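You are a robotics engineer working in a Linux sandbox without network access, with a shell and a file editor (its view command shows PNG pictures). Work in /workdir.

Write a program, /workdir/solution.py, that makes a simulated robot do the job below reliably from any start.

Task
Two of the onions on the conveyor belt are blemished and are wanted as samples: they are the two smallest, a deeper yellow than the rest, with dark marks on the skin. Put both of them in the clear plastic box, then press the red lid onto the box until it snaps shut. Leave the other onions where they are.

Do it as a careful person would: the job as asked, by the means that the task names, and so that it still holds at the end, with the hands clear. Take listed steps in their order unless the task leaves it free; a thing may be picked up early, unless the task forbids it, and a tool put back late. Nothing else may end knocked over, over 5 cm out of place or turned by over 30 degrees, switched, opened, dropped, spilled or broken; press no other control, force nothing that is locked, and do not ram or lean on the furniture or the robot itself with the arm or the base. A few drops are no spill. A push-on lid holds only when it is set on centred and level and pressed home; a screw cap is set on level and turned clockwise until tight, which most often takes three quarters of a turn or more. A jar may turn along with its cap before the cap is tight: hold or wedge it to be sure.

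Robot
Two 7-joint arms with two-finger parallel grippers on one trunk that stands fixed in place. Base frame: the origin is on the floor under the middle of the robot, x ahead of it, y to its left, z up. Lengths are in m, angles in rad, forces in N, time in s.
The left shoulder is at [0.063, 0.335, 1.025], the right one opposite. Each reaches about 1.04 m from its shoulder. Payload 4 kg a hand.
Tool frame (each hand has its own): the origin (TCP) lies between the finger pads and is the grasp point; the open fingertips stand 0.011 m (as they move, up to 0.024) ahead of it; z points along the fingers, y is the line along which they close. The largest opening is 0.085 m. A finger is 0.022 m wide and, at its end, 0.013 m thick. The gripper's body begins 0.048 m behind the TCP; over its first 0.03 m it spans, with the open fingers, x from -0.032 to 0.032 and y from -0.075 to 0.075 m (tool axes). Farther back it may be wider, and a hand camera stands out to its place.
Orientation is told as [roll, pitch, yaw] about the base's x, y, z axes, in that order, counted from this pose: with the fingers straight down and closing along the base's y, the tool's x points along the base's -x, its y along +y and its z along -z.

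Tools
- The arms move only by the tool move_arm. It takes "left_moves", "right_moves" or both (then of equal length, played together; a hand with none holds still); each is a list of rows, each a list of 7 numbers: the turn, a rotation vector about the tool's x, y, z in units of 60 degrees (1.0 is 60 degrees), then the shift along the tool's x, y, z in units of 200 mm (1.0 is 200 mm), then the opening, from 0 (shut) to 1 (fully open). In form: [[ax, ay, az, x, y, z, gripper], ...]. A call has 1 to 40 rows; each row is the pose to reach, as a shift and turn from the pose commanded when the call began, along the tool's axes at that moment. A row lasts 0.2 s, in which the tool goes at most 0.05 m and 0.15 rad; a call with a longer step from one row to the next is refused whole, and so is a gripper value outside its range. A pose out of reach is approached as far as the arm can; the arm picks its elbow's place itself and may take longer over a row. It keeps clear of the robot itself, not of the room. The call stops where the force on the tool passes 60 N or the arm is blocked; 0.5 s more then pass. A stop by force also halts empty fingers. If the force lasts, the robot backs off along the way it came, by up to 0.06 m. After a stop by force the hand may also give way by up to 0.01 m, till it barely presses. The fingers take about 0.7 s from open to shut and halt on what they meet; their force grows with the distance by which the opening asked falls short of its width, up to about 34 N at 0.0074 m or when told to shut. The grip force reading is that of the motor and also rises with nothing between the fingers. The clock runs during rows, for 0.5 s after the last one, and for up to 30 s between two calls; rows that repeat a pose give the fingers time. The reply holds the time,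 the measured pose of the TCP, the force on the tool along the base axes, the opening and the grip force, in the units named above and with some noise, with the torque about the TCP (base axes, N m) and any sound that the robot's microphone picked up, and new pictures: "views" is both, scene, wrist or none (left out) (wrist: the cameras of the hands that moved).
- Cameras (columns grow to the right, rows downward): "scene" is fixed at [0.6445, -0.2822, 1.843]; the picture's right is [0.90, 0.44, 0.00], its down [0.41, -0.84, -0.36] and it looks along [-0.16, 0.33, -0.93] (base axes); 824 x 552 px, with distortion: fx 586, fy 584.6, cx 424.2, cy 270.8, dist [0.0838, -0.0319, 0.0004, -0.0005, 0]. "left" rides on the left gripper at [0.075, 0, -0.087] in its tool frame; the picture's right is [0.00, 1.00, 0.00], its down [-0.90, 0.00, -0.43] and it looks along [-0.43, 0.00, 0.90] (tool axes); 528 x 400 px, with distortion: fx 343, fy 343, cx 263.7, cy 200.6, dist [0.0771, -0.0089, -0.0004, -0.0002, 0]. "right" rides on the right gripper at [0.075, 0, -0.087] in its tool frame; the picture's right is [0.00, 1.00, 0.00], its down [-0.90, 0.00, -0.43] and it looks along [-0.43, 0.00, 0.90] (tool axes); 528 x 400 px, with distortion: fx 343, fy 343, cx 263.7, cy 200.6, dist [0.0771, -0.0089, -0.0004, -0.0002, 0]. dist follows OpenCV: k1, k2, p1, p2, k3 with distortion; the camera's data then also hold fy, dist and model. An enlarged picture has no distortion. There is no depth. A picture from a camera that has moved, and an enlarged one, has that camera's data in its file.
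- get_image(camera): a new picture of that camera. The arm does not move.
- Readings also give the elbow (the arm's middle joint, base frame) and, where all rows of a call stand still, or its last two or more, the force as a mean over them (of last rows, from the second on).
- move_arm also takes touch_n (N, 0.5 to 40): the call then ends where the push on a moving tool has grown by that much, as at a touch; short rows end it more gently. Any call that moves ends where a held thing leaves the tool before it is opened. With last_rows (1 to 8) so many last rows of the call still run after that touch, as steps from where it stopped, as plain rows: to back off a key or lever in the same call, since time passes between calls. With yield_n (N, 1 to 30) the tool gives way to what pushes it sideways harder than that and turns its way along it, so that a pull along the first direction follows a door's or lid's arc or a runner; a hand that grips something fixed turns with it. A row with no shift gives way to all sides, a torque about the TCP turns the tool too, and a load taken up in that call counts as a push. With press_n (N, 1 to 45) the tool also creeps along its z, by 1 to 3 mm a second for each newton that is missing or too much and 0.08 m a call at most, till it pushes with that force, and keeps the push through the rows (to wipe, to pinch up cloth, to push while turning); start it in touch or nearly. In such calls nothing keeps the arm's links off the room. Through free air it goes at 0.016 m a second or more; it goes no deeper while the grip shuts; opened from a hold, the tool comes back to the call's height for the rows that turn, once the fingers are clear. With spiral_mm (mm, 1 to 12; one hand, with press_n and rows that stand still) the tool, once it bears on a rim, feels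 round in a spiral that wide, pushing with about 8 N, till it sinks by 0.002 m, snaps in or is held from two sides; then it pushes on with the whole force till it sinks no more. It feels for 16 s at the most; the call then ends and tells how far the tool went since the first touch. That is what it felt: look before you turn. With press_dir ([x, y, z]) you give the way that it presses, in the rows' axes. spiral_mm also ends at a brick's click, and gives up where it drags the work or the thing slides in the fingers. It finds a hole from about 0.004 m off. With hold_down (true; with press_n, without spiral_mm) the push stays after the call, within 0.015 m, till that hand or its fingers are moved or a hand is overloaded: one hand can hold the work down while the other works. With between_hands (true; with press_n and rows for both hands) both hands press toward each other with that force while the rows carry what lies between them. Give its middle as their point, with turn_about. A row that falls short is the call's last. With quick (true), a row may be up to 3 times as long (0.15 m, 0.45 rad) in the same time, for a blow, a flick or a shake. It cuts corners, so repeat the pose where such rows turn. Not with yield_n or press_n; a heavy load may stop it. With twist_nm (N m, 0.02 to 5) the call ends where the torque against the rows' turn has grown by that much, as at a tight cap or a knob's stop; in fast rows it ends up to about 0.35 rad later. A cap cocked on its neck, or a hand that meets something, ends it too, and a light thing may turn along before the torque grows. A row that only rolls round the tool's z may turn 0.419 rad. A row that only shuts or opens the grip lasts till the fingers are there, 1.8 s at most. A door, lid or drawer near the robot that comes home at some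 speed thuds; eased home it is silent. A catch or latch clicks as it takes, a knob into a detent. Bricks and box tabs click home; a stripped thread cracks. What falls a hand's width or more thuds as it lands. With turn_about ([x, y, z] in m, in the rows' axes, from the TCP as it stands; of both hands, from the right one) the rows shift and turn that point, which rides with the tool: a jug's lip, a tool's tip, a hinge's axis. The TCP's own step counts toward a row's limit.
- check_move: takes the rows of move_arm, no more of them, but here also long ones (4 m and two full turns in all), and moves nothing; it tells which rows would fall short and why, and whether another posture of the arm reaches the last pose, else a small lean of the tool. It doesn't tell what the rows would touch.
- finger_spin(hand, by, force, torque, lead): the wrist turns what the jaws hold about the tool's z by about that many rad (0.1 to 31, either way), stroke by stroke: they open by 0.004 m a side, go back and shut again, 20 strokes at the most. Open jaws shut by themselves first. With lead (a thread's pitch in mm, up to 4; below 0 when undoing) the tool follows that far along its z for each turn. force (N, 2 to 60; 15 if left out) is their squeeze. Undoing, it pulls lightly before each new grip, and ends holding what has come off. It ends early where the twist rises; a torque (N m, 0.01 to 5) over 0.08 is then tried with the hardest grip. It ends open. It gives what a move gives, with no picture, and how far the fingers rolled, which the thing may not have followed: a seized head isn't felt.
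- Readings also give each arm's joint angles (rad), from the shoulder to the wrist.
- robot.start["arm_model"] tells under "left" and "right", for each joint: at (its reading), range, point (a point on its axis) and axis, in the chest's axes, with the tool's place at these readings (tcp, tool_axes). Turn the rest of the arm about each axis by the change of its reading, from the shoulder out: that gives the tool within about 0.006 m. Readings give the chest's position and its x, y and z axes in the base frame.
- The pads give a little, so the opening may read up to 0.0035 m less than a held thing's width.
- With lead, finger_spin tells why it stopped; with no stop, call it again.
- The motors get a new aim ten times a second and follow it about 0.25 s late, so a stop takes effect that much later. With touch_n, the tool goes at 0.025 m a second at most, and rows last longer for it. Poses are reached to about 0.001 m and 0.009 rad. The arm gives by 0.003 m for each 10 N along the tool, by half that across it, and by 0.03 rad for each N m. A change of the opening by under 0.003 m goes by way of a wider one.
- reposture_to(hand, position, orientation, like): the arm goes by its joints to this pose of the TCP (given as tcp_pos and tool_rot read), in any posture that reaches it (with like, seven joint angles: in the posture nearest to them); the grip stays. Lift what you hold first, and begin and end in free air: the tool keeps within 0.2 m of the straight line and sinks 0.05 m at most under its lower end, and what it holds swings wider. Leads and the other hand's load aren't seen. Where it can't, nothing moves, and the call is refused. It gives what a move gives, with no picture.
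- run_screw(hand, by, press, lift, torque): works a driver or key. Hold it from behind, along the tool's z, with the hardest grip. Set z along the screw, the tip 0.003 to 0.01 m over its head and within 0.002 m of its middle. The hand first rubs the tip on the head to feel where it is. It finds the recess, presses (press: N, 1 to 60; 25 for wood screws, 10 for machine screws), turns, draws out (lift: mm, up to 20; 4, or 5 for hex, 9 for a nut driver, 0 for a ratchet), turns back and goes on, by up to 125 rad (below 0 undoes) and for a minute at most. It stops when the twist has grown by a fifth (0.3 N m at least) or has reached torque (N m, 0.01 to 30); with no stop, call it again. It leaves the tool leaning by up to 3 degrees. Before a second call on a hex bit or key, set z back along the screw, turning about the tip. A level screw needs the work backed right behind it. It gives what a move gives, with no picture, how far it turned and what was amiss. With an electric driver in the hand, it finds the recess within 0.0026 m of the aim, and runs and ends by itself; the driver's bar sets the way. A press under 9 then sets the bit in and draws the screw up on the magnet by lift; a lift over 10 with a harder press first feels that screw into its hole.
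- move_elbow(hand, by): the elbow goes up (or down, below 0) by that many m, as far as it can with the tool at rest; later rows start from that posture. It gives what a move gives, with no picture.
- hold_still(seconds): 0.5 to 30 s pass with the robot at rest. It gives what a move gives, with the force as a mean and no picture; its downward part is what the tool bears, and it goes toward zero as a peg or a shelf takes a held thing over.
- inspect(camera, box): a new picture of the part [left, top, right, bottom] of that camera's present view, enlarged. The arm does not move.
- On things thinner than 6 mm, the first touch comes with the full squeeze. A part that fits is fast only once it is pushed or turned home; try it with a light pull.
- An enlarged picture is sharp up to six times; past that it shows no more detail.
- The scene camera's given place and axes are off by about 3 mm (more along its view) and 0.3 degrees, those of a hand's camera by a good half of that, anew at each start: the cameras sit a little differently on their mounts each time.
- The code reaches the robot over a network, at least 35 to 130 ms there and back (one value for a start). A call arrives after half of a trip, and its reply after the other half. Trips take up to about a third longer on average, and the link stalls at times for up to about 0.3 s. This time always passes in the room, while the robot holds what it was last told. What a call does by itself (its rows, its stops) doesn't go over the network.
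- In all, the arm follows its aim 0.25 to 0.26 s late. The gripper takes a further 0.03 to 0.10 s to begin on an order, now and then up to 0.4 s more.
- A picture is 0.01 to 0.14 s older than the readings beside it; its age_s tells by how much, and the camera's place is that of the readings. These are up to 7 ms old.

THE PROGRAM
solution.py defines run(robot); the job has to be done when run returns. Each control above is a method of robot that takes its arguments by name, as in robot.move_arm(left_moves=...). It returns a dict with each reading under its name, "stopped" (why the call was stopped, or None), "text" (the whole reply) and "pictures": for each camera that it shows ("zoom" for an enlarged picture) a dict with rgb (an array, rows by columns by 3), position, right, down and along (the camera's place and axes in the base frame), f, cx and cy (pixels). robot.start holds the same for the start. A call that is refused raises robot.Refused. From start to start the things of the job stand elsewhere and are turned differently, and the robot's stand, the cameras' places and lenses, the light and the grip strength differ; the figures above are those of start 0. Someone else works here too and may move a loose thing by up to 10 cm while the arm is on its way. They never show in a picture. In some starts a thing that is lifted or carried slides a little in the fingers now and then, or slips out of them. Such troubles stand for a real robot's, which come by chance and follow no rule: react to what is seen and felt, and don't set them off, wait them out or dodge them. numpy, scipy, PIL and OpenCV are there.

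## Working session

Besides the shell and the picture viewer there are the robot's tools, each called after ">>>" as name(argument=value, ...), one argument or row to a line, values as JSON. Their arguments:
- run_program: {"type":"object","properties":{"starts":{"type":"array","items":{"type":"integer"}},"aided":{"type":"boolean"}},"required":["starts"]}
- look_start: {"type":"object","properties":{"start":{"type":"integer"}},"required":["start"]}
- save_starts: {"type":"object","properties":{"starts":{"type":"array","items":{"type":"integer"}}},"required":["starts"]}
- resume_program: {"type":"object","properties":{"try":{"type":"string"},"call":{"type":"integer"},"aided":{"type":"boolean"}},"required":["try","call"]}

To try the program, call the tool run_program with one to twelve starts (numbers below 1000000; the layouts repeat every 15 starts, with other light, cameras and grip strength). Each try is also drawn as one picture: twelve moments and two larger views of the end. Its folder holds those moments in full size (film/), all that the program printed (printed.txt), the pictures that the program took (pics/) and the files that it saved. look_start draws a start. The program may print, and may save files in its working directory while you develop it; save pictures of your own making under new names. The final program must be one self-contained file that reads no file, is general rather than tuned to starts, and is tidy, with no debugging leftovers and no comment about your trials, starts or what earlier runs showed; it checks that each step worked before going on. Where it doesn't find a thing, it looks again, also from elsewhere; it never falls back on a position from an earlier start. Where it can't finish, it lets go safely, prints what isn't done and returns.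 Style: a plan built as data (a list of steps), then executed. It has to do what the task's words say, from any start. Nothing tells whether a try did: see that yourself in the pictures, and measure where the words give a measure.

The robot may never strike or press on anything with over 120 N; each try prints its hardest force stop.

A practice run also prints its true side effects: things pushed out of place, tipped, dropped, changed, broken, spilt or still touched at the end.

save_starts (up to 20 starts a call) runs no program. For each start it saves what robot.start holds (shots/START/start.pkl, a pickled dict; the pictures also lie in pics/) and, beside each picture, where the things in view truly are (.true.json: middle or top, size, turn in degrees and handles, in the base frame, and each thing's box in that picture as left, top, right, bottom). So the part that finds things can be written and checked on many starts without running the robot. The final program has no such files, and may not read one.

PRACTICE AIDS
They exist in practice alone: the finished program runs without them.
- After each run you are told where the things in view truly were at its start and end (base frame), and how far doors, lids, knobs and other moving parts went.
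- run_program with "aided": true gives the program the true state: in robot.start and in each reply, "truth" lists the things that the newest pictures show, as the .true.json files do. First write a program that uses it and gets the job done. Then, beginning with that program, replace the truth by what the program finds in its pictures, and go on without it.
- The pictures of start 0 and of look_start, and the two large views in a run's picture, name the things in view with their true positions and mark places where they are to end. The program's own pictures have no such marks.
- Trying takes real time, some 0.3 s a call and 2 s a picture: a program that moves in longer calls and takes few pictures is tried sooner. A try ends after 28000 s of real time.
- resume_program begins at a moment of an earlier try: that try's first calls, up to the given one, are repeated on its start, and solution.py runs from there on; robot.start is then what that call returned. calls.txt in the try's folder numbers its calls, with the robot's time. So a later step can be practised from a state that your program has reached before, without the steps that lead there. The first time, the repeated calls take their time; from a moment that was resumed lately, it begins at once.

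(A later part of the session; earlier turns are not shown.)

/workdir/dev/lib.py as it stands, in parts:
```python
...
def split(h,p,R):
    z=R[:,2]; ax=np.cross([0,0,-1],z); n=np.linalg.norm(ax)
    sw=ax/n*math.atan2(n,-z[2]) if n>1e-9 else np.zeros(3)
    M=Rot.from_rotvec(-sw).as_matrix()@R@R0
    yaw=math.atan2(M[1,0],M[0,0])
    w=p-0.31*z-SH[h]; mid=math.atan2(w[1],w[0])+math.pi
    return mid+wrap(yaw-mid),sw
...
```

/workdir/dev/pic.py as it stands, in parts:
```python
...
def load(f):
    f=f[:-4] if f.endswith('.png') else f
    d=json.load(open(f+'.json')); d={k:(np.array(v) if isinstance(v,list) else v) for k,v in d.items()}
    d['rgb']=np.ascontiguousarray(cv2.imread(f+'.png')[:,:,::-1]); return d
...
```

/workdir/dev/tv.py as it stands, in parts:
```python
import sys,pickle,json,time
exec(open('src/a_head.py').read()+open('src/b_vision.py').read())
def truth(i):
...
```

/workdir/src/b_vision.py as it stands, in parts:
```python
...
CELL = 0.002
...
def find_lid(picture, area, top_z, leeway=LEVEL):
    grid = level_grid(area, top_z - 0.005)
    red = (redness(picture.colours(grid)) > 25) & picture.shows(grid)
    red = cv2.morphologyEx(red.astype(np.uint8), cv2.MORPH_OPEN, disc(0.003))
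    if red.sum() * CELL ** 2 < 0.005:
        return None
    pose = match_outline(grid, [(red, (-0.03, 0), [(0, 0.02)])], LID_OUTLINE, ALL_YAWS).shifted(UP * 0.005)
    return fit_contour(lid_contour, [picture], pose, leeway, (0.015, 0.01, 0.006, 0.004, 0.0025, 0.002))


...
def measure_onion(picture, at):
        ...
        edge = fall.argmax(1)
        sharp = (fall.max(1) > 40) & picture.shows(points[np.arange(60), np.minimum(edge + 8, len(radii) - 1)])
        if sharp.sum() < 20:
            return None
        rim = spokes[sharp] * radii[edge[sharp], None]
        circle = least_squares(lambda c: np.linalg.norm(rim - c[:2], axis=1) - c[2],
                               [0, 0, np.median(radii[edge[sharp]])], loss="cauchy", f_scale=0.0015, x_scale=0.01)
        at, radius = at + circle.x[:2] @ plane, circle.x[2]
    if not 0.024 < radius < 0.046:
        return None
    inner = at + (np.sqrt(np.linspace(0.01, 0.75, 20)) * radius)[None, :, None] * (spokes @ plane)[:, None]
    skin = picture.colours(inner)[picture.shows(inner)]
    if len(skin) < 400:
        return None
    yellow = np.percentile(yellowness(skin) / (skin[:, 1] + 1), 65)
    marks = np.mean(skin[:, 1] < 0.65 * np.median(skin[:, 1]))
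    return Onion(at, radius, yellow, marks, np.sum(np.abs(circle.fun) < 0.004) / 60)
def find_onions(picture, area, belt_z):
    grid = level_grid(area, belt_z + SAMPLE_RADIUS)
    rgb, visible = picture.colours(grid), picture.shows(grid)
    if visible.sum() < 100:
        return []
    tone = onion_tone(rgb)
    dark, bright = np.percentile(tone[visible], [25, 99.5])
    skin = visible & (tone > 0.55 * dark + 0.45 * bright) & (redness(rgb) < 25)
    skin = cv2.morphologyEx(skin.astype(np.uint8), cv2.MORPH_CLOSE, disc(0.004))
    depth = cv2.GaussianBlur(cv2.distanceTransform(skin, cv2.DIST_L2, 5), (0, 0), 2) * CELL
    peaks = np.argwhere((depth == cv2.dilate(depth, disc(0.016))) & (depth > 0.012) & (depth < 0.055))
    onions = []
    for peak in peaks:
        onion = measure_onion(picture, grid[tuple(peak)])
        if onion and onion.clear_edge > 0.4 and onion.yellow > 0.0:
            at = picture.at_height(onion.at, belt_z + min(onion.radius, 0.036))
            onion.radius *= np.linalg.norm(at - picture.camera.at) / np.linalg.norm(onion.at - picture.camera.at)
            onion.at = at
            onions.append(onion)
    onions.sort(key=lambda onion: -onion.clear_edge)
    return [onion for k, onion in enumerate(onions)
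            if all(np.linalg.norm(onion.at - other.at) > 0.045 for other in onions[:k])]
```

```bash
cd /workdir; python3 - <<'E'
s=open('src/b_vision.py').read()
s=s.replace("if not 0.024 < radius < 0.046:","if not 0.027 < radius < 0.045:")
s=s.replace("if onion and onion.clear_edge > 0.4 and onion.yellow > 0.0:","if onion and onion.marks < 0.2 and onion.clear_edge > (0.35 if onion.yellow > 0.02 else 0.6):")
s=s.replace("""    if red.sum() * CELL ** 2 < 0.005:
        return None
""","""    _, _, stats, middles = cv2.connectedComponentsWithStats(red)
    sizes = stats[1:, cv2.CC_STAT_AREA] * CELL ** 2
    if not np.any(sizes > 0.004):
        return None
    column, row = middles[1 + sizes.argmax()].astype(int)
    near = np.s_[max(0, row - 90):row + 90, max(0, column - 90):column + 90]
    grid, red = grid[near], red[near]
""")
open('src/b_vision.py','w').write(s)
E
python3 dev/tv.py b > dev/b.txt & python3 dev/tv.py o > dev/o.txt; wait; python3 - <<'E'
import numpy as np
B=np.array([[float(x) for x in l.replace('|',' ').split()] for l in open('dev/b.txt')])
np.set_printoptions(precision=2,suppress=True,linewidth=200)
print('mean',B.mean(0));print('std',B.std(0));print('min',B.min(0));print('max',B.max(0))
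d=B[:,1:5]-B[:,7:11]; print('box-lid',d.mean(0),d.std(0))
for wy,wd,wm in((0.04,2.5,0.05),(0.05,2,0.05),(0.04,1.5,0.04)):
  R=[]
  for l in open('dev/o.txt'):
    w=l.split(); O=[(x[0]=='*',*map(float,x.strip('*').split('/'))) for x in w[1:]]
    med=np.median([o[2] for o in O])
    sc=[(o[0],(o[2]-med)/wy+(68-max(o[1],64))/wd+min(o[3]/100,0.05)/wm,o) for o in O]
    R.append((int(w[0]),sum(s[0] for s in sc),min(s[1] for s in sc if s[0]),max(s[1] for s in sc if not s[0]),len(O)))
  R=np.array(R); print(wy,wd,wm,'n',R[:,1].min(),R[:,4].min()); print(' lowest true',R[np.argsort(R[:,2])[:6]][:,[0,2,3]].tolist().__repr__()[:0],R[np.argsort(R[:,2])[:5]][:,[0,2,3]].ravel()); print(' highest false',R[np.argsort(-R[:,3])[:5]][:,[0,2,3]].ravel())
E
```

```text
mean [39.5  -0.74 -0.42  2.08 -0.07  0.94  1.   -1.06 -0.3   3.07  0.02  0.98  1.    4.67]
std [23.09  3.16  3.9   3.6   0.36  0.05  0.    3.58  4.14  4.36  0.17  0.04  0.    0.38]
min [  0.    -7.8   -9.5   -9.7   -0.8    0.75   1.    -9.1  -10.5   -9.    -0.3    0.74   1.     3.5 ]
max [79.   6.8 10.7 14.1  0.7  1.   1.   6.8 11.3 14.4  0.5  1.   1.   5.3]
box-lid [ 0.32 -0.12 -1.   -0.08] [1.25 1.11 3.47 0.33]
0.04 2.5 0.05 n 2.0 5.0
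 lowest true  [28.    0.68 -0.36  8.    1.12 -0.48 57.    1.4   0.2  15.    1.74 -0.57 19.    1.94 -1.04]
 highest false [56.    3.19  0.62 13.    3.64  0.61 45.    3.93  0.34 57.    1.4   0.2  73.    3.14  0.13]
0.05 2 0.05 n 2.0 5.0
 lowest true  [28.    0.85 -0.45  8.    1.35 -0.6  57.    1.75 -0.2  15.    1.95 -0.6  19.    2.15 -1.  ]
 highest false [13.    3.6   1.05 56.    3.2   0.95 12.    2.65  0.6  73.    3.15  0.55  3.    2.7   0.4 ]
0.04 1.5 0.04 n 2.0 5.0
 lowest true  [28.    1.13 -0.6   8.    1.78 -0.8  57.    2.33 -0.33 15.    2.57 -0.78 19.    2.82 -1.24]
 highest false [13.    4.66  1.44 56.    4.14  1.29 12.    3.47  0.92 73.    4.07  0.79  3.    3.48  0.6 ]
```

```bash
cd /workdir; python3 - <<'E'
import pickle,numpy as np
np.set_printoptions(precision=2,suppress=True,linewidth=200)
S=[pickle.load(open(f'shots/{i}/start.pkl','rb')) for i in range(80)]
for h in('left','right'):
    J=np.array([s[h+'_joint angles'] for s in S]);P=np.array([s[h+'_tcp_pos'] for s in S]);R=np.array([s[h+'_tool_rot'] for s in S])
    print(h,J.min(0),J.max(0),P.min(0),P.max(0),R.min(0),R.max(0))
    print(np.sort(J[:,6]))
C=np.array([s['pictures']['scene']['position'] for s in S]);print(C.min(0),C.max(0))
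print({(s['pictures'][h]['f'],s['pictures'][h]['rgb'].shape) for s in S for h in('left','right')})
print([s['pictures']['left']['dist'] for s in S[:3]],[s['pictures']['left']['cx'] for s in S[:5]])
E
```

```text
left [-1.71 -0.46 -1.92  1.07 -0.35  1.58 -2.93] [2.2  0.51 1.54 1.56 0.5  1.97 3.  ] [0.27 0.08 1.14] [0.46 0.61 1.25] [-0. -0. -0.] [0. 0. 0.]
[-2.93 -2.75 -2.73 -2.71 -2.69 -2.69 -2.66 -2.65 -2.58 -2.42 -2.42 -2.4  -2.39 -2.39 -2.36 -2.36 -2.36 -2.35 -2.35 -2.35 -2.35 -2.35 -2.35 -2.34 -2.33 -2.32 -2.3  -2.28 -2.22 -2.22 -2.19  2.31  2.4
  2.42  2.44  2.46  2.47  2.48  2.48  2.49  2.5   2.52  2.53  2.54  2.54  2.57  2.59  2.6   2.61  2.62  2.63  2.63  2.64  2.65  2.65  2.65  2.65  2.65  2.66  2.66  2.66  2.66  2.68  2.68  2.69  2.69
  2.7   2.7   2.75  2.76  2.78  2.79  2.81  2.83  2.84  2.84  2.91  2.96  2.96  3.  ]
right [-0.65 -0.33 -1.18  0.63 -0.07  1.58 -2.66] [2.34 0.66 1.62 1.5  0.34 2.05 2.73] [ 0.3  -0.48  1.14] [0.54 0.03 1.25] [-0. -0. -0.] [0. 0. 0.]
[-2.66 -2.66 -2.6   2.29  2.33  2.34  2.35  2.35  2.36  2.38  2.39  2.39  2.39  2.4   2.4   2.4   2.41  2.42  2.42  2.43  2.44  2.44  2.44  2.44  2.44  2.44  2.44  2.45  2.45  2.45  2.45  2.46  2.46
  2.46  2.46  2.46  2.47  2.47  2.48  2.48  2.49  2.5   2.5   2.51  2.51  2.51  2.51  2.52  2.52  2.52  2.53  2.53  2.53  2.54  2.54  2.55  2.56  2.56  2.56  2.57  2.57  2.58  2.58  2.59  2.59  2.59
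  2.59  2.59  2.6   2.6   2.62  2.62  2.62  2.62  2.63  2.63  2.65  2.65  2.65  2.73]
[ 0.2  -0.29  1.83] [1.02 0.41 2.24]
{(343.0, (400, 528, 3))}
[array([ 0.08, -0.01, -0.  , -0.  ,  0.  ]), array([ 0.08, -0.01, -0.  , -0.  ,  0.  ]), array([ 0.08, -0.01, -0.  , -0.  ,  0.  ])] [263.7, 263.7, 263.7, 263.7, 263.7]
```

```bash
cd /workdir && ls -la . src dev runs && cat src/a_head.py
```

```text
.:
total 40
drwxr-xr-x  8 agent agent 4096 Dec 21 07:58 .
drwxr-xr-x 22 root  root  4096 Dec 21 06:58 ..
drwxr-xr-x  2 agent agent 4096 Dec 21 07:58 dev
drwxr-xr-x  2 agent agent 4096 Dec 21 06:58 pics
drwxr-xr-x 11 agent agent 4096 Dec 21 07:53 runs
drwxr-xr-x 82 agent agent 4096 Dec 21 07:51 shots
-rw-r--r--  1 agent agent 4230 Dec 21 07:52 solution.py
drwxr-xr-x  2 agent agent 4096 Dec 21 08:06 src
drwxr-xr-x  3 agent agent 4096 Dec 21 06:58 start0

dev:
total 8304
drwxr-xr-x 2 agent agent    4096 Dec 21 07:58 .
drwxr-xr-x 8 agent agent    4096 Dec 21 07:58 ..
-rw-r--r-- 1 agent agent 1236079 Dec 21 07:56 a.png
-rw-r--r-- 1 agent agent    6550 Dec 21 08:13 b.txt
-rw-r--r-- 1 agent agent    2307 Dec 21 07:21 lib.py
-rw-r--r-- 1 agent agent     671 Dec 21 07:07 m.py
-rw-r--r-- 1 agent agent   10376 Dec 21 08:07 o.txt
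-rw-r--r-- 1 agent agent     592 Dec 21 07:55 pic.py
-rw-r--r-- 1 agent agent 3517347 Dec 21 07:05 s_a.png
-rw-r--r-- 1 agent agent 3693068 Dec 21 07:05 s_b.png
-rw-r--r-- 1 agent agent     740 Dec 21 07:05 sheet.py
-rw-r--r-- 1 agent agent     853 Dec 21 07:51 top.py
-rw-r--r-- 1 agent agent    1309 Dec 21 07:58 tv.py

runs:
total 44
drwxr-xr-x 11 agent agent 4096 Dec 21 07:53 .
drwxr-xr-x  8 agent agent 4096 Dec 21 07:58 ..
drwxr-xr-x  4 agent agent 4096 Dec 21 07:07 002_start0
drwxr-xr-x  4 agent agent 4096 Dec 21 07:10 003_start0
drwxr-xr-x  4 agent agent 4096 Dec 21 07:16 004_start0
drwxr-xr-x  4 agent agent 4096 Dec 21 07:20 005_start0
drwxr-xr-x  4 agent agent 4096 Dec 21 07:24 006_start0
drwxr-xr-x  4 agent agent 4096 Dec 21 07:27 007_start0
drwxr-xr-x  4 agent agent 4096 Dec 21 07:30 008_start0
drwxr-xr-x  4 agent agent 4096 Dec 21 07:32 009_start0
drwxr-xr-x  4 agent agent 4096 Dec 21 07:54 013_start0

src:
total 28
drwxr-xr-x 2 agent agent  4096 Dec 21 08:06 .
drwxr-xr-x 8 agent agent  4096 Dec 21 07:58 ..
-rw-r--r-- 1 agent agent  3537 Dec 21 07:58 a_head.py
-rw-r--r-- 1 agent agent 12616 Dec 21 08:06 b_vision.py
"""Put the two blemished onions in the clear box, then snap the red lid onto it."""
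import itertools
import math
from dataclasses import dataclass

import cv2
import numpy as np
from scipy.optimize import least_squares
from scipy.spatial.transform import Rotation

UP = np.array([0.0, 0.0, 1.0])
RAD = math.radians

# The part of the belt within reach, and the belt's height until it has been measured.
WORK_AREA = (0.42, 1.10, -0.70, 0.70)
NOMINAL_BELT_Z = 0.85

# Outlines are (half length, half width, corner radius). A box's pose is that of the middle
# of its top; a lid's pose is that of the middle of its top.
BOX_OUTLINE = (0.101, 0.066, 0.026)
BOX_HEIGHT = 0.098
BOX_LIP = 0.005
BOX_TAPER = 0.007
BOX_FLOOR = 0.003
LID_OUTLINE = (0.105, 0.070, 0.030)
LID_SKIRT = 0.017
LID_HEIGHT = 0.027
LID_TAB_HALF_WIDTH = 0.025
LID_RIM_WIDTH = 0.014
LID_RECESS = 0.004
LID_OVER_BOX = 0.0085
SAMPLE_RADIUS = 0.0325


# ---------------------------------------------------------------- geometry

def unit(vector):
    return vector / np.linalg.norm(vector, axis=-1, keepdims=True)


def turn(rotation_vector):
    return Rotation.from_rotvec(rotation_vector).as_matrix()


def wrap(angle):
    return (angle + math.pi) % (2 * math.pi) - math.pi


@dataclass
class Pose:
    """A place and three axes (the columns), in the base frame or in another pose's frame."""
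    at: np.ndarray
    axes: np.ndarray

    def __mul__(self, other):
        return Pose(self.to_base(other.at), self.axes @ other.axes)

    def inverse(self):
        return Pose(-self.at @ self.axes, self.axes.T)

    def to_base(self, points):
        return self.at + np.asarray(points) @ self.axes.T

    def to_local(self, points):
        return (np.asarray(points) - self.at) @ self.axes

    def shifted(self, shift):
        return Pose(self.at + shift, self.axes)

    def turned(self, rotation_vector, about):
        rotation = turn(rotation_vector)
        return Pose(about + rotation @ (self.at - about), rotation @ self.axes)

    @property
    def tilt(self):
        return math.acos(min(1.0, abs(self.axes[2, 2])))

    @property
    def yaw(self):
        return math.atan2(self.axes[1, 0], self.axes[0, 0])


def level_pose(at, yaw):
    return Pose(np.array(at, float), turn(yaw * UP))


def outline_distance(outline, points):
    """Signed distance of points from a rounded rectangle in the xy plane, negative inside."""
    half_length, half_width, radius = outline
    x = np.abs(points[..., 0]) - half_length + radius
    y = np.abs(points[..., 1]) - half_width + radius
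    return np.hypot(np.maximum(x, 0), np.maximum(y, 0)) + np.minimum(np.maximum(x, y), 0) - radius


def outline_points(outline, spacing=0.004):
    """Points round a rounded rectangle, with their outward normals."""
    half_length, half_width, radius = outline
    hubs = [np.array([sx * (half_length - radius), sy * (half_width - radius), 0.0])
            for sx, sy in ((1, 1), (-1, 1), (-1, -1), (1, -1))]
    points, normals = [], []
    for k, hub in enumerate(hubs):
        for angle in np.linspace(k, k + 1, round(1.6 * radius / spacing)) * math.pi / 2:
            normals.append(np.array([math.cos(angle), math.sin(angle), 0.0]))
            points.append(hub + radius * normals[-1])
        side = hubs[(k + 1) % 4] - hub
        for share in np.linspace(0, 1, round(np.linalg.norm(side) / spacing))[1:-1]:
            normals.append(normals[-1])
            points.append(hub + share * side + radius * normals[-1])
    return np.array(points), np.array(normals)
```

```bash
cd /workdir && cat src/b_vision.py && cat dev/lib.py && cat dev/tv.py dev/pic.py dev/m.py
```

```text
# ---------------------------------------------------------------- pictures

class Picture:
    """A camera's picture, read by points of the base frame."""

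    def __init__(self, data):
        self.rgb = np.asarray(data["rgb"], np.float32)
        axes = np.array([data["right"], data["down"], data["along"]], float).T
        self.camera = Pose(np.array(data["position"], float), Rotation.from_matrix(axes).as_matrix())
        self.focal = np.array([data["f"], data.get("fy", data["f"])])
        self.centre = np.array([data["cx"], data["cy"]])
        self.distortion = data.get("dist", np.zeros(5))

    def project(self, points):
        local = self.camera.to_local(points)
        depth = np.maximum(local[..., 2], 1e-3)
        x, y = np.clip(local[..., 0] / depth, -1.5, 1.5), np.clip(local[..., 1] / depth, -1.5, 1.5)
        k1, k2, p1, p2, k3 = self.distortion
        r2 = x * x + y * y
        gain = 1 + r2 * (k1 + r2 * (k2 + r2 * k3))
        bent = np.stack([x * gain + 2 * p1 * x * y + p2 * (r2 + 2 * x * x),
                         y * gain + 2 * p2 * x * y + p1 * (r2 + 2 * y * y)], -1)
        return bent * self.focal + self.centre

    def shows(self, points):
        pixels = self.project(points)
        return np.all((pixels > 1) & (pixels < np.array(self.rgb.shape[1::-1]) - 2), -1)

    def colours(self, points):
        """The colours at a two-dimensional array of points."""
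        pixels = self.project(points).astype(np.float32)
        return cv2.remap(self.rgb, pixels[..., 0], pixels[..., 1], cv2.INTER_LINEAR,
                         borderMode=cv2.BORDER_REPLICATE)

    def rays(self, points):
        return unit(points - self.camera.at)

    def at_height(self, point, z):
        """Where the line of sight through a point meets a level plane."""
        ray = point - self.camera.at
        return self.camera.at + ray * (z - self.camera.at[2]) / ray[2]


CELL = 0.002


def level_grid(area, z):
    x, y = np.meshgrid(np.arange(area[0], area[1], CELL), np.arange(area[2], area[3], CELL))
    return np.stack([x, y, np.full_like(x, z)], -1)


def area_round(point, reach):
    return point[0] - reach, point[0] + reach, point[1] - reach, point[1] + reach


def disc(radius):
    return cv2.getStructuringElement(cv2.MORPH_ELLIPSE, (2 * round(radius / CELL) + 1,) * 2)


def redness(rgb):
    return rgb[..., 0] - rgb[..., 1] - np.abs(rgb[..., 1] - rgb[..., 2])


def lightness(rgb):
    return np.log(rgb.mean(-1) + 20)


def yellowness(rgb):
    return np.minimum(rgb[..., 0], rgb[..., 1]) - rgb[..., 2]


def onion_tone(rgb):
    """High on onion skin, whether pale or deep yellow."""
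    return rgb[..., 1] + 1.5 * np.clip(yellowness(rgb), 0, 60)


# ---------------------------------------------------------------- box and lid

def match_outline(grid, layers, outline, yaws):
    """Best level pose of an outline; each layer is (map, bright band, dark bands) across it."""
    side = np.arange(-65, 66) * CELL
    offsets = np.stack([*np.meshgrid(side, side), np.zeros((131, 131))], -1)
    best_score, best_pose = -np.inf, None
    for yaw in yaws:
        distance = outline_distance(outline, offsets @ turn(yaw * UP))
        score = 0
        for evidence, bright, darks in layers:
            bands = [((distance >= low) & (distance < high)).astype(np.float32) for low, high in [bright, *darks]]
            kernel = bands[0] / bands[0].sum() - sum(bands[1:]) / sum(bands[1:]).sum()
            score = score + cv2.filter2D(evidence.astype(np.float32), -1, kernel, borderType=cv2.BORDER_CONSTANT)
        peak = np.unravel_index(np.argmax(score), score.shape)
        if score[peak] > best_score:
            best_score, best_pose = score[peak], level_pose(grid[peak], yaw)
    return best_pose


def edge_offsets(picture, points, tangents, channel, reach, half_band=None):
    """Across each point of a contour, the offset of the strongest edge (or bright band)."""
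    across = unit(np.cross(picture.rays(points), tangents))
    step = 0.00025
    offsets = np.arange(-reach - 0.005, reach + 0.005, step)
    line = points[:, None] + offsets[None, :, None] * across[:, None]
    profile = sum(channel(picture.colours(line + slide * tangents[:, None])) for slide in (-0.0012, 0, 0.0012)) / 3
    pixel = np.median(np.linalg.norm(points - picture.camera.at, axis=1)) / picture.focal[0]
    profile = cv2.GaussianBlur(profile.astype(np.float32), (0, 1), max(1.0, 0.6 * pixel / step))
    lag = max(2, round(pixel / step))
    fall = np.roll(profile, lag, 1) - np.roll(profile, -lag, 1)
    if half_band:
        half = round(half_band / step)
        fall = np.roll(fall, -half, 1) - np.roll(fall, half, 1)
    fall[:, np.abs(offsets) > reach] = -np.inf
    strength = np.where(picture.shows(line).all(1), fall.max(1), np.nan)
    return across, offsets[fall.argmax(1)], strength


def box_contour(picture, pose, reach):
    points, normals = outline_points(BOX_OUTLINE)
    points = points - (normals + UP) * BOX_LIP / 2
    tangents = np.cross(UP, normals) @ pose.axes.T
    across, offsets, strength = edge_offsets(picture, pose.to_base(points), tangents, lightness, reach, BOX_LIP / 2)
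    return points, across, offsets, strength / 0.12


def lid_contour(picture, pose, reach):
    points, normals = outline_points(LID_OUTLINE)
    profile = np.array([(0, LID_SKIRT), (0, 0.003), (0.0005, 0.0013), (0.0015, 0.0004), (0.003, 0)])
    options = points[:, None] - normals[:, None] * profile[:, :1] - UP * profile[:, 1:]
    sight = options - pose.to_local(picture.camera.at)
    outermost = np.argmax(np.einsum("ijk,ik->ij", sight, normals) / np.abs(sight[..., 2]), 1)
    on_tab = (outermost == 0) & (np.abs(points[:, 1]) < LID_TAB_HALF_WIDTH + 0.008)
    points = options[np.arange(len(points)), outermost][~on_tab]
    tangents = np.cross(UP, normals[~on_tab]) @ pose.axes.T
    across, offsets, strength = edge_offsets(picture, pose.to_base(points), tangents, redness, reach)
    return points, across, offsets, strength / 25


@dataclass
class Fit:
    """A fitted pose, the share of the contour in view that agrees, and the share in view."""
    pose: Pose
    agreement: float
    in_view: float


def fit_contour(contour, pictures, pose, leeway, reaches=(0.007, 0.004, 0.0025, 0.002)):
    """Pull a pose onto its contour in the pictures.

    leeway holds how far (m, rad) the pose is expected to be off along and about the base axes.
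    """
    start, change, leeway = pose, np.zeros(6), np.array(leeway, float)

    def changed(by):
        return Pose(start.at + by[:3], turn(by[3:]) @ start.axes)

    for reach in reaches:
        found = [contour(picture, pose, reach) for picture in pictures]
        points, across, offsets, strength = (np.concatenate(part) for part in zip(*found))
        seen = pose.to_base(points) + offsets[:, None] * across
        weight = np.clip(np.nan_to_num(strength) - 0.3, 0, 1)

        def misses(scaled):
            return np.einsum("ij,ij->i", changed(scaled * leeway).to_base(points) - seen, across)

        def cost(scaled):
            miss = misses(scaled) / (reach / 4)
            return np.concatenate([weight * miss / np.sqrt(1 + miss ** 2), scaled])

        change = least_squares(cost, change, max_nfev=25).x
        pose = changed(change * leeway)
    visible = ~np.isnan(strength)
    agrees = (weight > 0.3) & (np.abs(misses(change)) < 0.0012)
    return Fit(pose, agrees.sum() / max(1, visible.sum()), visible.mean())


LEVEL = (0.02, 0.02, 1e-5, 1e-5, 1e-5, 0.2)
LEVEL_ANY_HEIGHT = (0.02, 0.02, 0.02, 1e-5, 1e-5, 0.2)
ANY_POSE = (0.02, 0.02, 0.03, 0.3, 0.3, 0.2)
ALL_YAWS = np.arange(0, math.pi, RAD(3))


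def find_box(picture, area, rim_z, leeway=LEVEL):
    """The box shows as a thin bright rim round a patch that is lighter than the belt."""
    grid = level_grid(area, rim_z - BOX_LIP / 2)
    rgb, visible = picture.colours(grid), picture.shows(grid)
    grey = visible & (np.ptp(rgb, axis=-1) < 0.25 * rgb.max(-1))
    light = cv2.GaussianBlur(lightness(rgb), (0, 0), 0.6)
    ridge = np.clip(cv2.morphologyEx(light, cv2.MORPH_TOPHAT, disc(0.005)) / 0.1, 0, 1) * grey
    patch = np.clip((light - cv2.erode(light, disc(0.03))) / 0.5, 0, 1) * grey
    layers = [(ridge, (-0.0045, -0.0005), [(-0.011, -0.006), (0.001, 0.006)]),
              (0.7 * patch, (-0.03, 0), [(0.002, 0.02)])]
    pose = match_outline(grid, layers, BOX_OUTLINE, ALL_YAWS).shifted(UP * BOX_LIP / 2)
    fit = fit_contour(box_contour, [picture], pose, leeway)
    return fit if fit.agreement > 0.5 and fit.in_view > 0.5 else None


def find_lid(picture, area, top_z, leeway=LEVEL):
    grid = level_grid(area, top_z - 0.005)
    red = (redness(picture.colours(grid)) > 25) & picture.shows(grid)
    red = cv2.morphologyEx(red.astype(np.uint8), cv2.MORPH_OPEN, disc(0.003))
    _, _, stats, middles = cv2.connectedComponentsWithStats(red)
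    sizes = stats[1:, cv2.CC_STAT_AREA] * CELL ** 2
    if not np.any(sizes > 0.004):
        return None
    column, row = middles[1 + sizes.argmax()].astype(int)
    near = np.s_[max(0, row - 90):row + 90, max(0, column - 90):column + 90]
    grid, red = grid[near], red[near]
    pose = match_outline(grid, [(red, (-0.03, 0), [(0, 0.02)])], LID_OUTLINE, ALL_YAWS).shifted(UP * 0.005)
    return fit_contour(lid_contour, [picture], pose, leeway, (0.015, 0.01, 0.006, 0.004, 0.0025, 0.002))


# ---------------------------------------------------------------- onions

@dataclass
class Onion:
    at: np.ndarray
    radius: float
    yellow: float
    marks: float
    clear_edge: float


def measure_onion(picture, at):
    """Fit a circle to the silhouette round a point and read the skin inside it."""
    angles = np.arange(60) * math.pi / 30
    radii = np.arange(0.018, 0.052, 0.00025)
    radius = None
    for _ in range(3):
        ray = picture.rays(at)
        first = unit(np.cross(ray, picture.camera.axes[:, 1]))
        plane = np.array([first, np.cross(ray, first)])
        spokes = np.stack([np.cos(angles), np.sin(angles)], 1)
        points = at + radii[None, :, None] * (spokes @ plane)[:, None]
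        rgb = picture.colours(points)
        tone = cv2.GaussianBlur(onion_tone(rgb), (0, 1), 3)
        fall = np.roll(tone, 7, 1) - np.roll(tone, -7, 1)
        fall[:, :7] = fall[:, -7:] = 0
        if radius:
            fall[:, np.abs(radii - radius) > 0.008] = 0
        edge = fall.argmax(1)
        sharp = (fall.max(1) > 40) & picture.shows(points[np.arange(60), np.minimum(edge + 8, len(radii) - 1)])
        if sharp.sum() < 20:
            return None
        rim = spokes[sharp] * radii[edge[sharp], None]
        circle = least_squares(lambda c: np.linalg.norm(rim - c[:2], axis=1) - c[2],
                               [0, 0, np.median(radii[edge[sharp]])], loss="cauchy", f_scale=0.0015, x_scale=0.01)
        at, radius = at + circle.x[:2] @ plane, circle.x[2]
    if not 0.027 < radius < 0.045:
        return None
    inner = at + (np.sqrt(np.linspace(0.01, 0.75, 20)) * radius)[None, :, None] * (spokes @ plane)[:, None]
    skin = picture.colours(inner)[picture.shows(inner)]
    if len(skin) < 400:
        return None
    yellow = np.percentile(yellowness(skin) / (skin[:, 1] + 1), 65)
    marks = np.mean(skin[:, 1] < 0.65 * np.median(skin[:, 1]))
    return Onion(at, radius, yellow, marks, np.sum(np.abs(circle.fun) < 0.004) / 60)


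def find_onions(picture, area, belt_z):
    grid = level_grid(area, belt_z + SAMPLE_RADIUS)
    rgb, visible = picture.colours(grid), picture.shows(grid)
    if visible.sum() < 100:
        return []
    tone = onion_tone(rgb)
    dark, bright = np.percentile(tone[visible], [25, 99.5])
    skin = visible & (tone > 0.55 * dark + 0.45 * bright) & (redness(rgb) < 25)
    skin = cv2.morphologyEx(skin.astype(np.uint8), cv2.MORPH_CLOSE, disc(0.004))
    depth = cv2.GaussianBlur(cv2.distanceTransform(skin, cv2.DIST_L2, 5), (0, 0), 2) * CELL
    peaks = np.argwhere((depth == cv2.dilate(depth, disc(0.016))) & (depth > 0.012) & (depth < 0.055))
    onions = []
    for peak in peaks:
        onion = measure_onion(picture, grid[tuple(peak)])
        if onion and onion.marks < 0.2 and onion.clear_edge > (0.35 if onion.yellow > 0.02 else 0.6):
            at = picture.at_height(onion.at, belt_z + min(onion.radius, 0.036))
            onion.radius *= np.linalg.norm(at - picture.camera.at) / np.linalg.norm(onion.at - picture.camera.at)
            onion.at = at
            onions.append(onion)
    onions.sort(key=lambda onion: -onion.clear_edge)
    return [onion for k, onion in enumerate(onions)
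            if all(np.linalg.norm(onion.at - other.at) > 0.045 for other in onions[:k])]


import numpy as np, cv2, math, pickle
from scipy.spatial.transform import Rotation as Rot
R0=np.diag([-1.0,1.0,-1.0])
SH={'left':np.array([0.063,0.335,1.025]),'right':np.array([0.063,-0.335,1.025])}
D=math.radians
def rot_of(rpy): return Rot.from_euler('xyz',rpy).as_matrix()@R0
def rpy_of(R): return Rot.from_matrix(R@R0).as_euler('xyz').tolist()
def wrap(a): return (a+math.pi)%(2*math.pi)-math.pi
def ori(yaw,sw=(0,0,0)): return Rot.from_rotvec(sw).as_matrix()@Rot.from_euler('z',yaw).as_matrix()@R0
def split(h,p,R):
    z=R[:,2]; ax=np.cross([0,0,-1],z); n=np.linalg.norm(ax)
    sw=ax/n*math.atan2(n,-z[2]) if n>1e-9 else np.zeros(3)
    M=Rot.from_rotvec(-sw).as_matrix()@R@R0
    yaw=math.atan2(M[1,0],M[0,0])
    w=p-0.31*z-SH[h]; mid=math.atan2(w[1],w[0])+math.pi
    return mid+wrap(yaw-mid),sw
class A:
    def __init__(s,robot):
        s.r=robot; s.last=robot.start; s.sync(); s.pics=[]
    def sync(s):
        s.pose={h:(np.array(s.last[h+'_tcp_pos']),rot_of(s.last[h+'_tool_rot'])) for h in('left','right')}
    def go(s,h,p,R,g,step=0.045,hold=0,**kw):
        p=np.array(p,float);p0,Ra=s.pose[h]
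        y0,s0=split(h,p0,Ra);y1,s1=split(h,p,R)
        n=max(1,math.ceil(np.linalg.norm(p-p0)/step),math.ceil(math.hypot(y1-y0,np.linalg.norm(s1-s0))/0.13))
        rows=[]
        for k in range(1,n+1):
            t=k/n
            Rk=ori(y0+(y1-y0)*t,s0+(s1-s0)*t)
            rows.append([*map(float,Rot.from_matrix(Ra.T@Rk).as_rotvec()/(math.pi/3)),*map(float,Ra.T@(p-p0)*t/0.2),float(g)])
        kw[h+'_moves']=rows+[rows[-1]]*hold
        s.pose[h]=(p,R)
        s.last=s.r.move_arm(**kw)
        ex=[l for l in s.last['text'].split('\n') if not l.startswith(('left_','right_','chest','time','stopped in','left joints','right joints'))]
        if ex: print('  EXTRA',ex)
        if s.last['stopped']:
            print('STOP',s.last['stopped'][:90]); s.sync()
        return s.last
    def show(s,h,tag=''):
        r=s.last
        print(tag,r['time_s'],r[h+'_tcp_pos'],r[h+'_tool_rot'],'F',r[h+'_ft_force'],'T',r[h+'_torque'],r[h+'_opening'],r[h+'_finger_force'])
    def truth(s,*names):
        T=s.r.get_image(camera='scene')['truth']
        for t in T:
            if t['name'] in names: print('   ',t['name'],t['centre'],t['yaw'],t['tilt'],t['foot_top_z'])
        return T
import sys,pickle,json,time
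exec(open('src/a_head.py').read()+open('src/b_vision.py').read())
def truth(i):
    T={}
    for j in range(i%15,80,15):
        for c in ['scene','left','right']:
            for t in json.load(open(f'shots/{j}/pics/000_{c}.true.json'))['things']: T[(t['name'],tuple(t['centre']))]=t
    return list(T.values())
what=sys.argv[1]
for i in range(80):
    p=Picture(pickle.load(open(f'shots/{i}/start.pkl','rb'))['pictures']['scene']); T=truth(i)
    t0=time.time()
    if what=='b':
        b=find_box(p,WORK_AREA,0.948,LEVEL_ANY_HEIGHT); l=find_lid(p,WORK_AREA,0.877,LEVEL_ANY_HEIGHT)
        s=''
        for f,n,z in((b,'sample box',0.948),(l,'lid',0.877)):
            t=[t for t in T if t['name']==n][0]
            if f is None: s+=' NONE'; continue
            s+=' | %5.1f %5.1f %5.1f %5.1f  %.2f %.2f'%(*(1000*(f.pose.at-[*t['centre'][:2],z])),(math.degrees(f.pose.yaw)-t['yaw']+90)%180-90,f.agreement,f.in_view)
        print(i,s,'%.1f'%(time.time()-t0))
    else:
        O=find_onions(p,WORK_AREA,0.85); B=[t['centre'] for t in T if t['name']=='blemished onion']
        O.sort(key=lambda o:o.radius)
        print(i,' '.join(('*' if min(np.linalg.norm(o.at-b) for b in B)<0.02 else '')+'%.1f/%.2f/%d/%.1f'%(o.radius*2000,o.yellow,o.marks*100,o.clear_edge) for o in O))
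import json,cv2,numpy as np
def load(f):
    f=f[:-4] if f.endswith('.png') else f
    d=json.load(open(f+'.json')); d={k:(np.array(v) if isinstance(v,list) else v) for k,v in d.items()}
    d['rgb']=np.ascontiguousarray(cv2.imread(f+'.png')[:,:,::-1]); return d
def project(p,P):
    Q=(P-p['position'])@np.array([p['right'],p['down'],p['along']]).T
    x=Q[...,0]/Q[...,2];y=Q[...,1]/Q[...,2]
    k1,k2,p1,p2,k3=p.get('dist',np.zeros(5)); r=x*x+y*y; g=1+r*(k1+r*k2)
    return np.stack([p['f']*(x*g+2*p1*x*y+p2*(r+2*x*x))+p['cx'],p.get('fy',p['f'])*(y*g+p1*(r+2*y*y)+2*p2*x*y)+p['cy']],-1)
import cv2,numpy as np,sys
# usage: m.py out cols height files...
out,cols,H=sys.argv[1],int(sys.argv[2]),int(sys.argv[3])
ims=[]
for f in sys.argv[4:]:
    im=cv2.imread(f); s=H/im.shape[0]
    im=cv2.resize(im,None,fx=s,fy=s,interpolation=cv2.INTER_AREA if s<1 else cv2.INTER_CUBIC)
    t=f.split('/'); cv2.putText(im,(t[1] if len(t)>2 else '')+' '+t[-1][:-4],(4,16),0,0.5,(0,255,0),1)
    ims.append(im)
W=max(i.shape[1] for i in ims);H=max(i.shape[0] for i in ims)
ims=[cv2.copyMakeBorder(i,0,H-i.shape[0],0,W-i.shape[1],0) for i in ims]
while len(ims)%cols: ims.append(ims[0]*0)
cv2.imwrite(out,np.vstack([np.hstack(ims[i:i+cols]) for i in range(0,len(ims),cols)]))
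```

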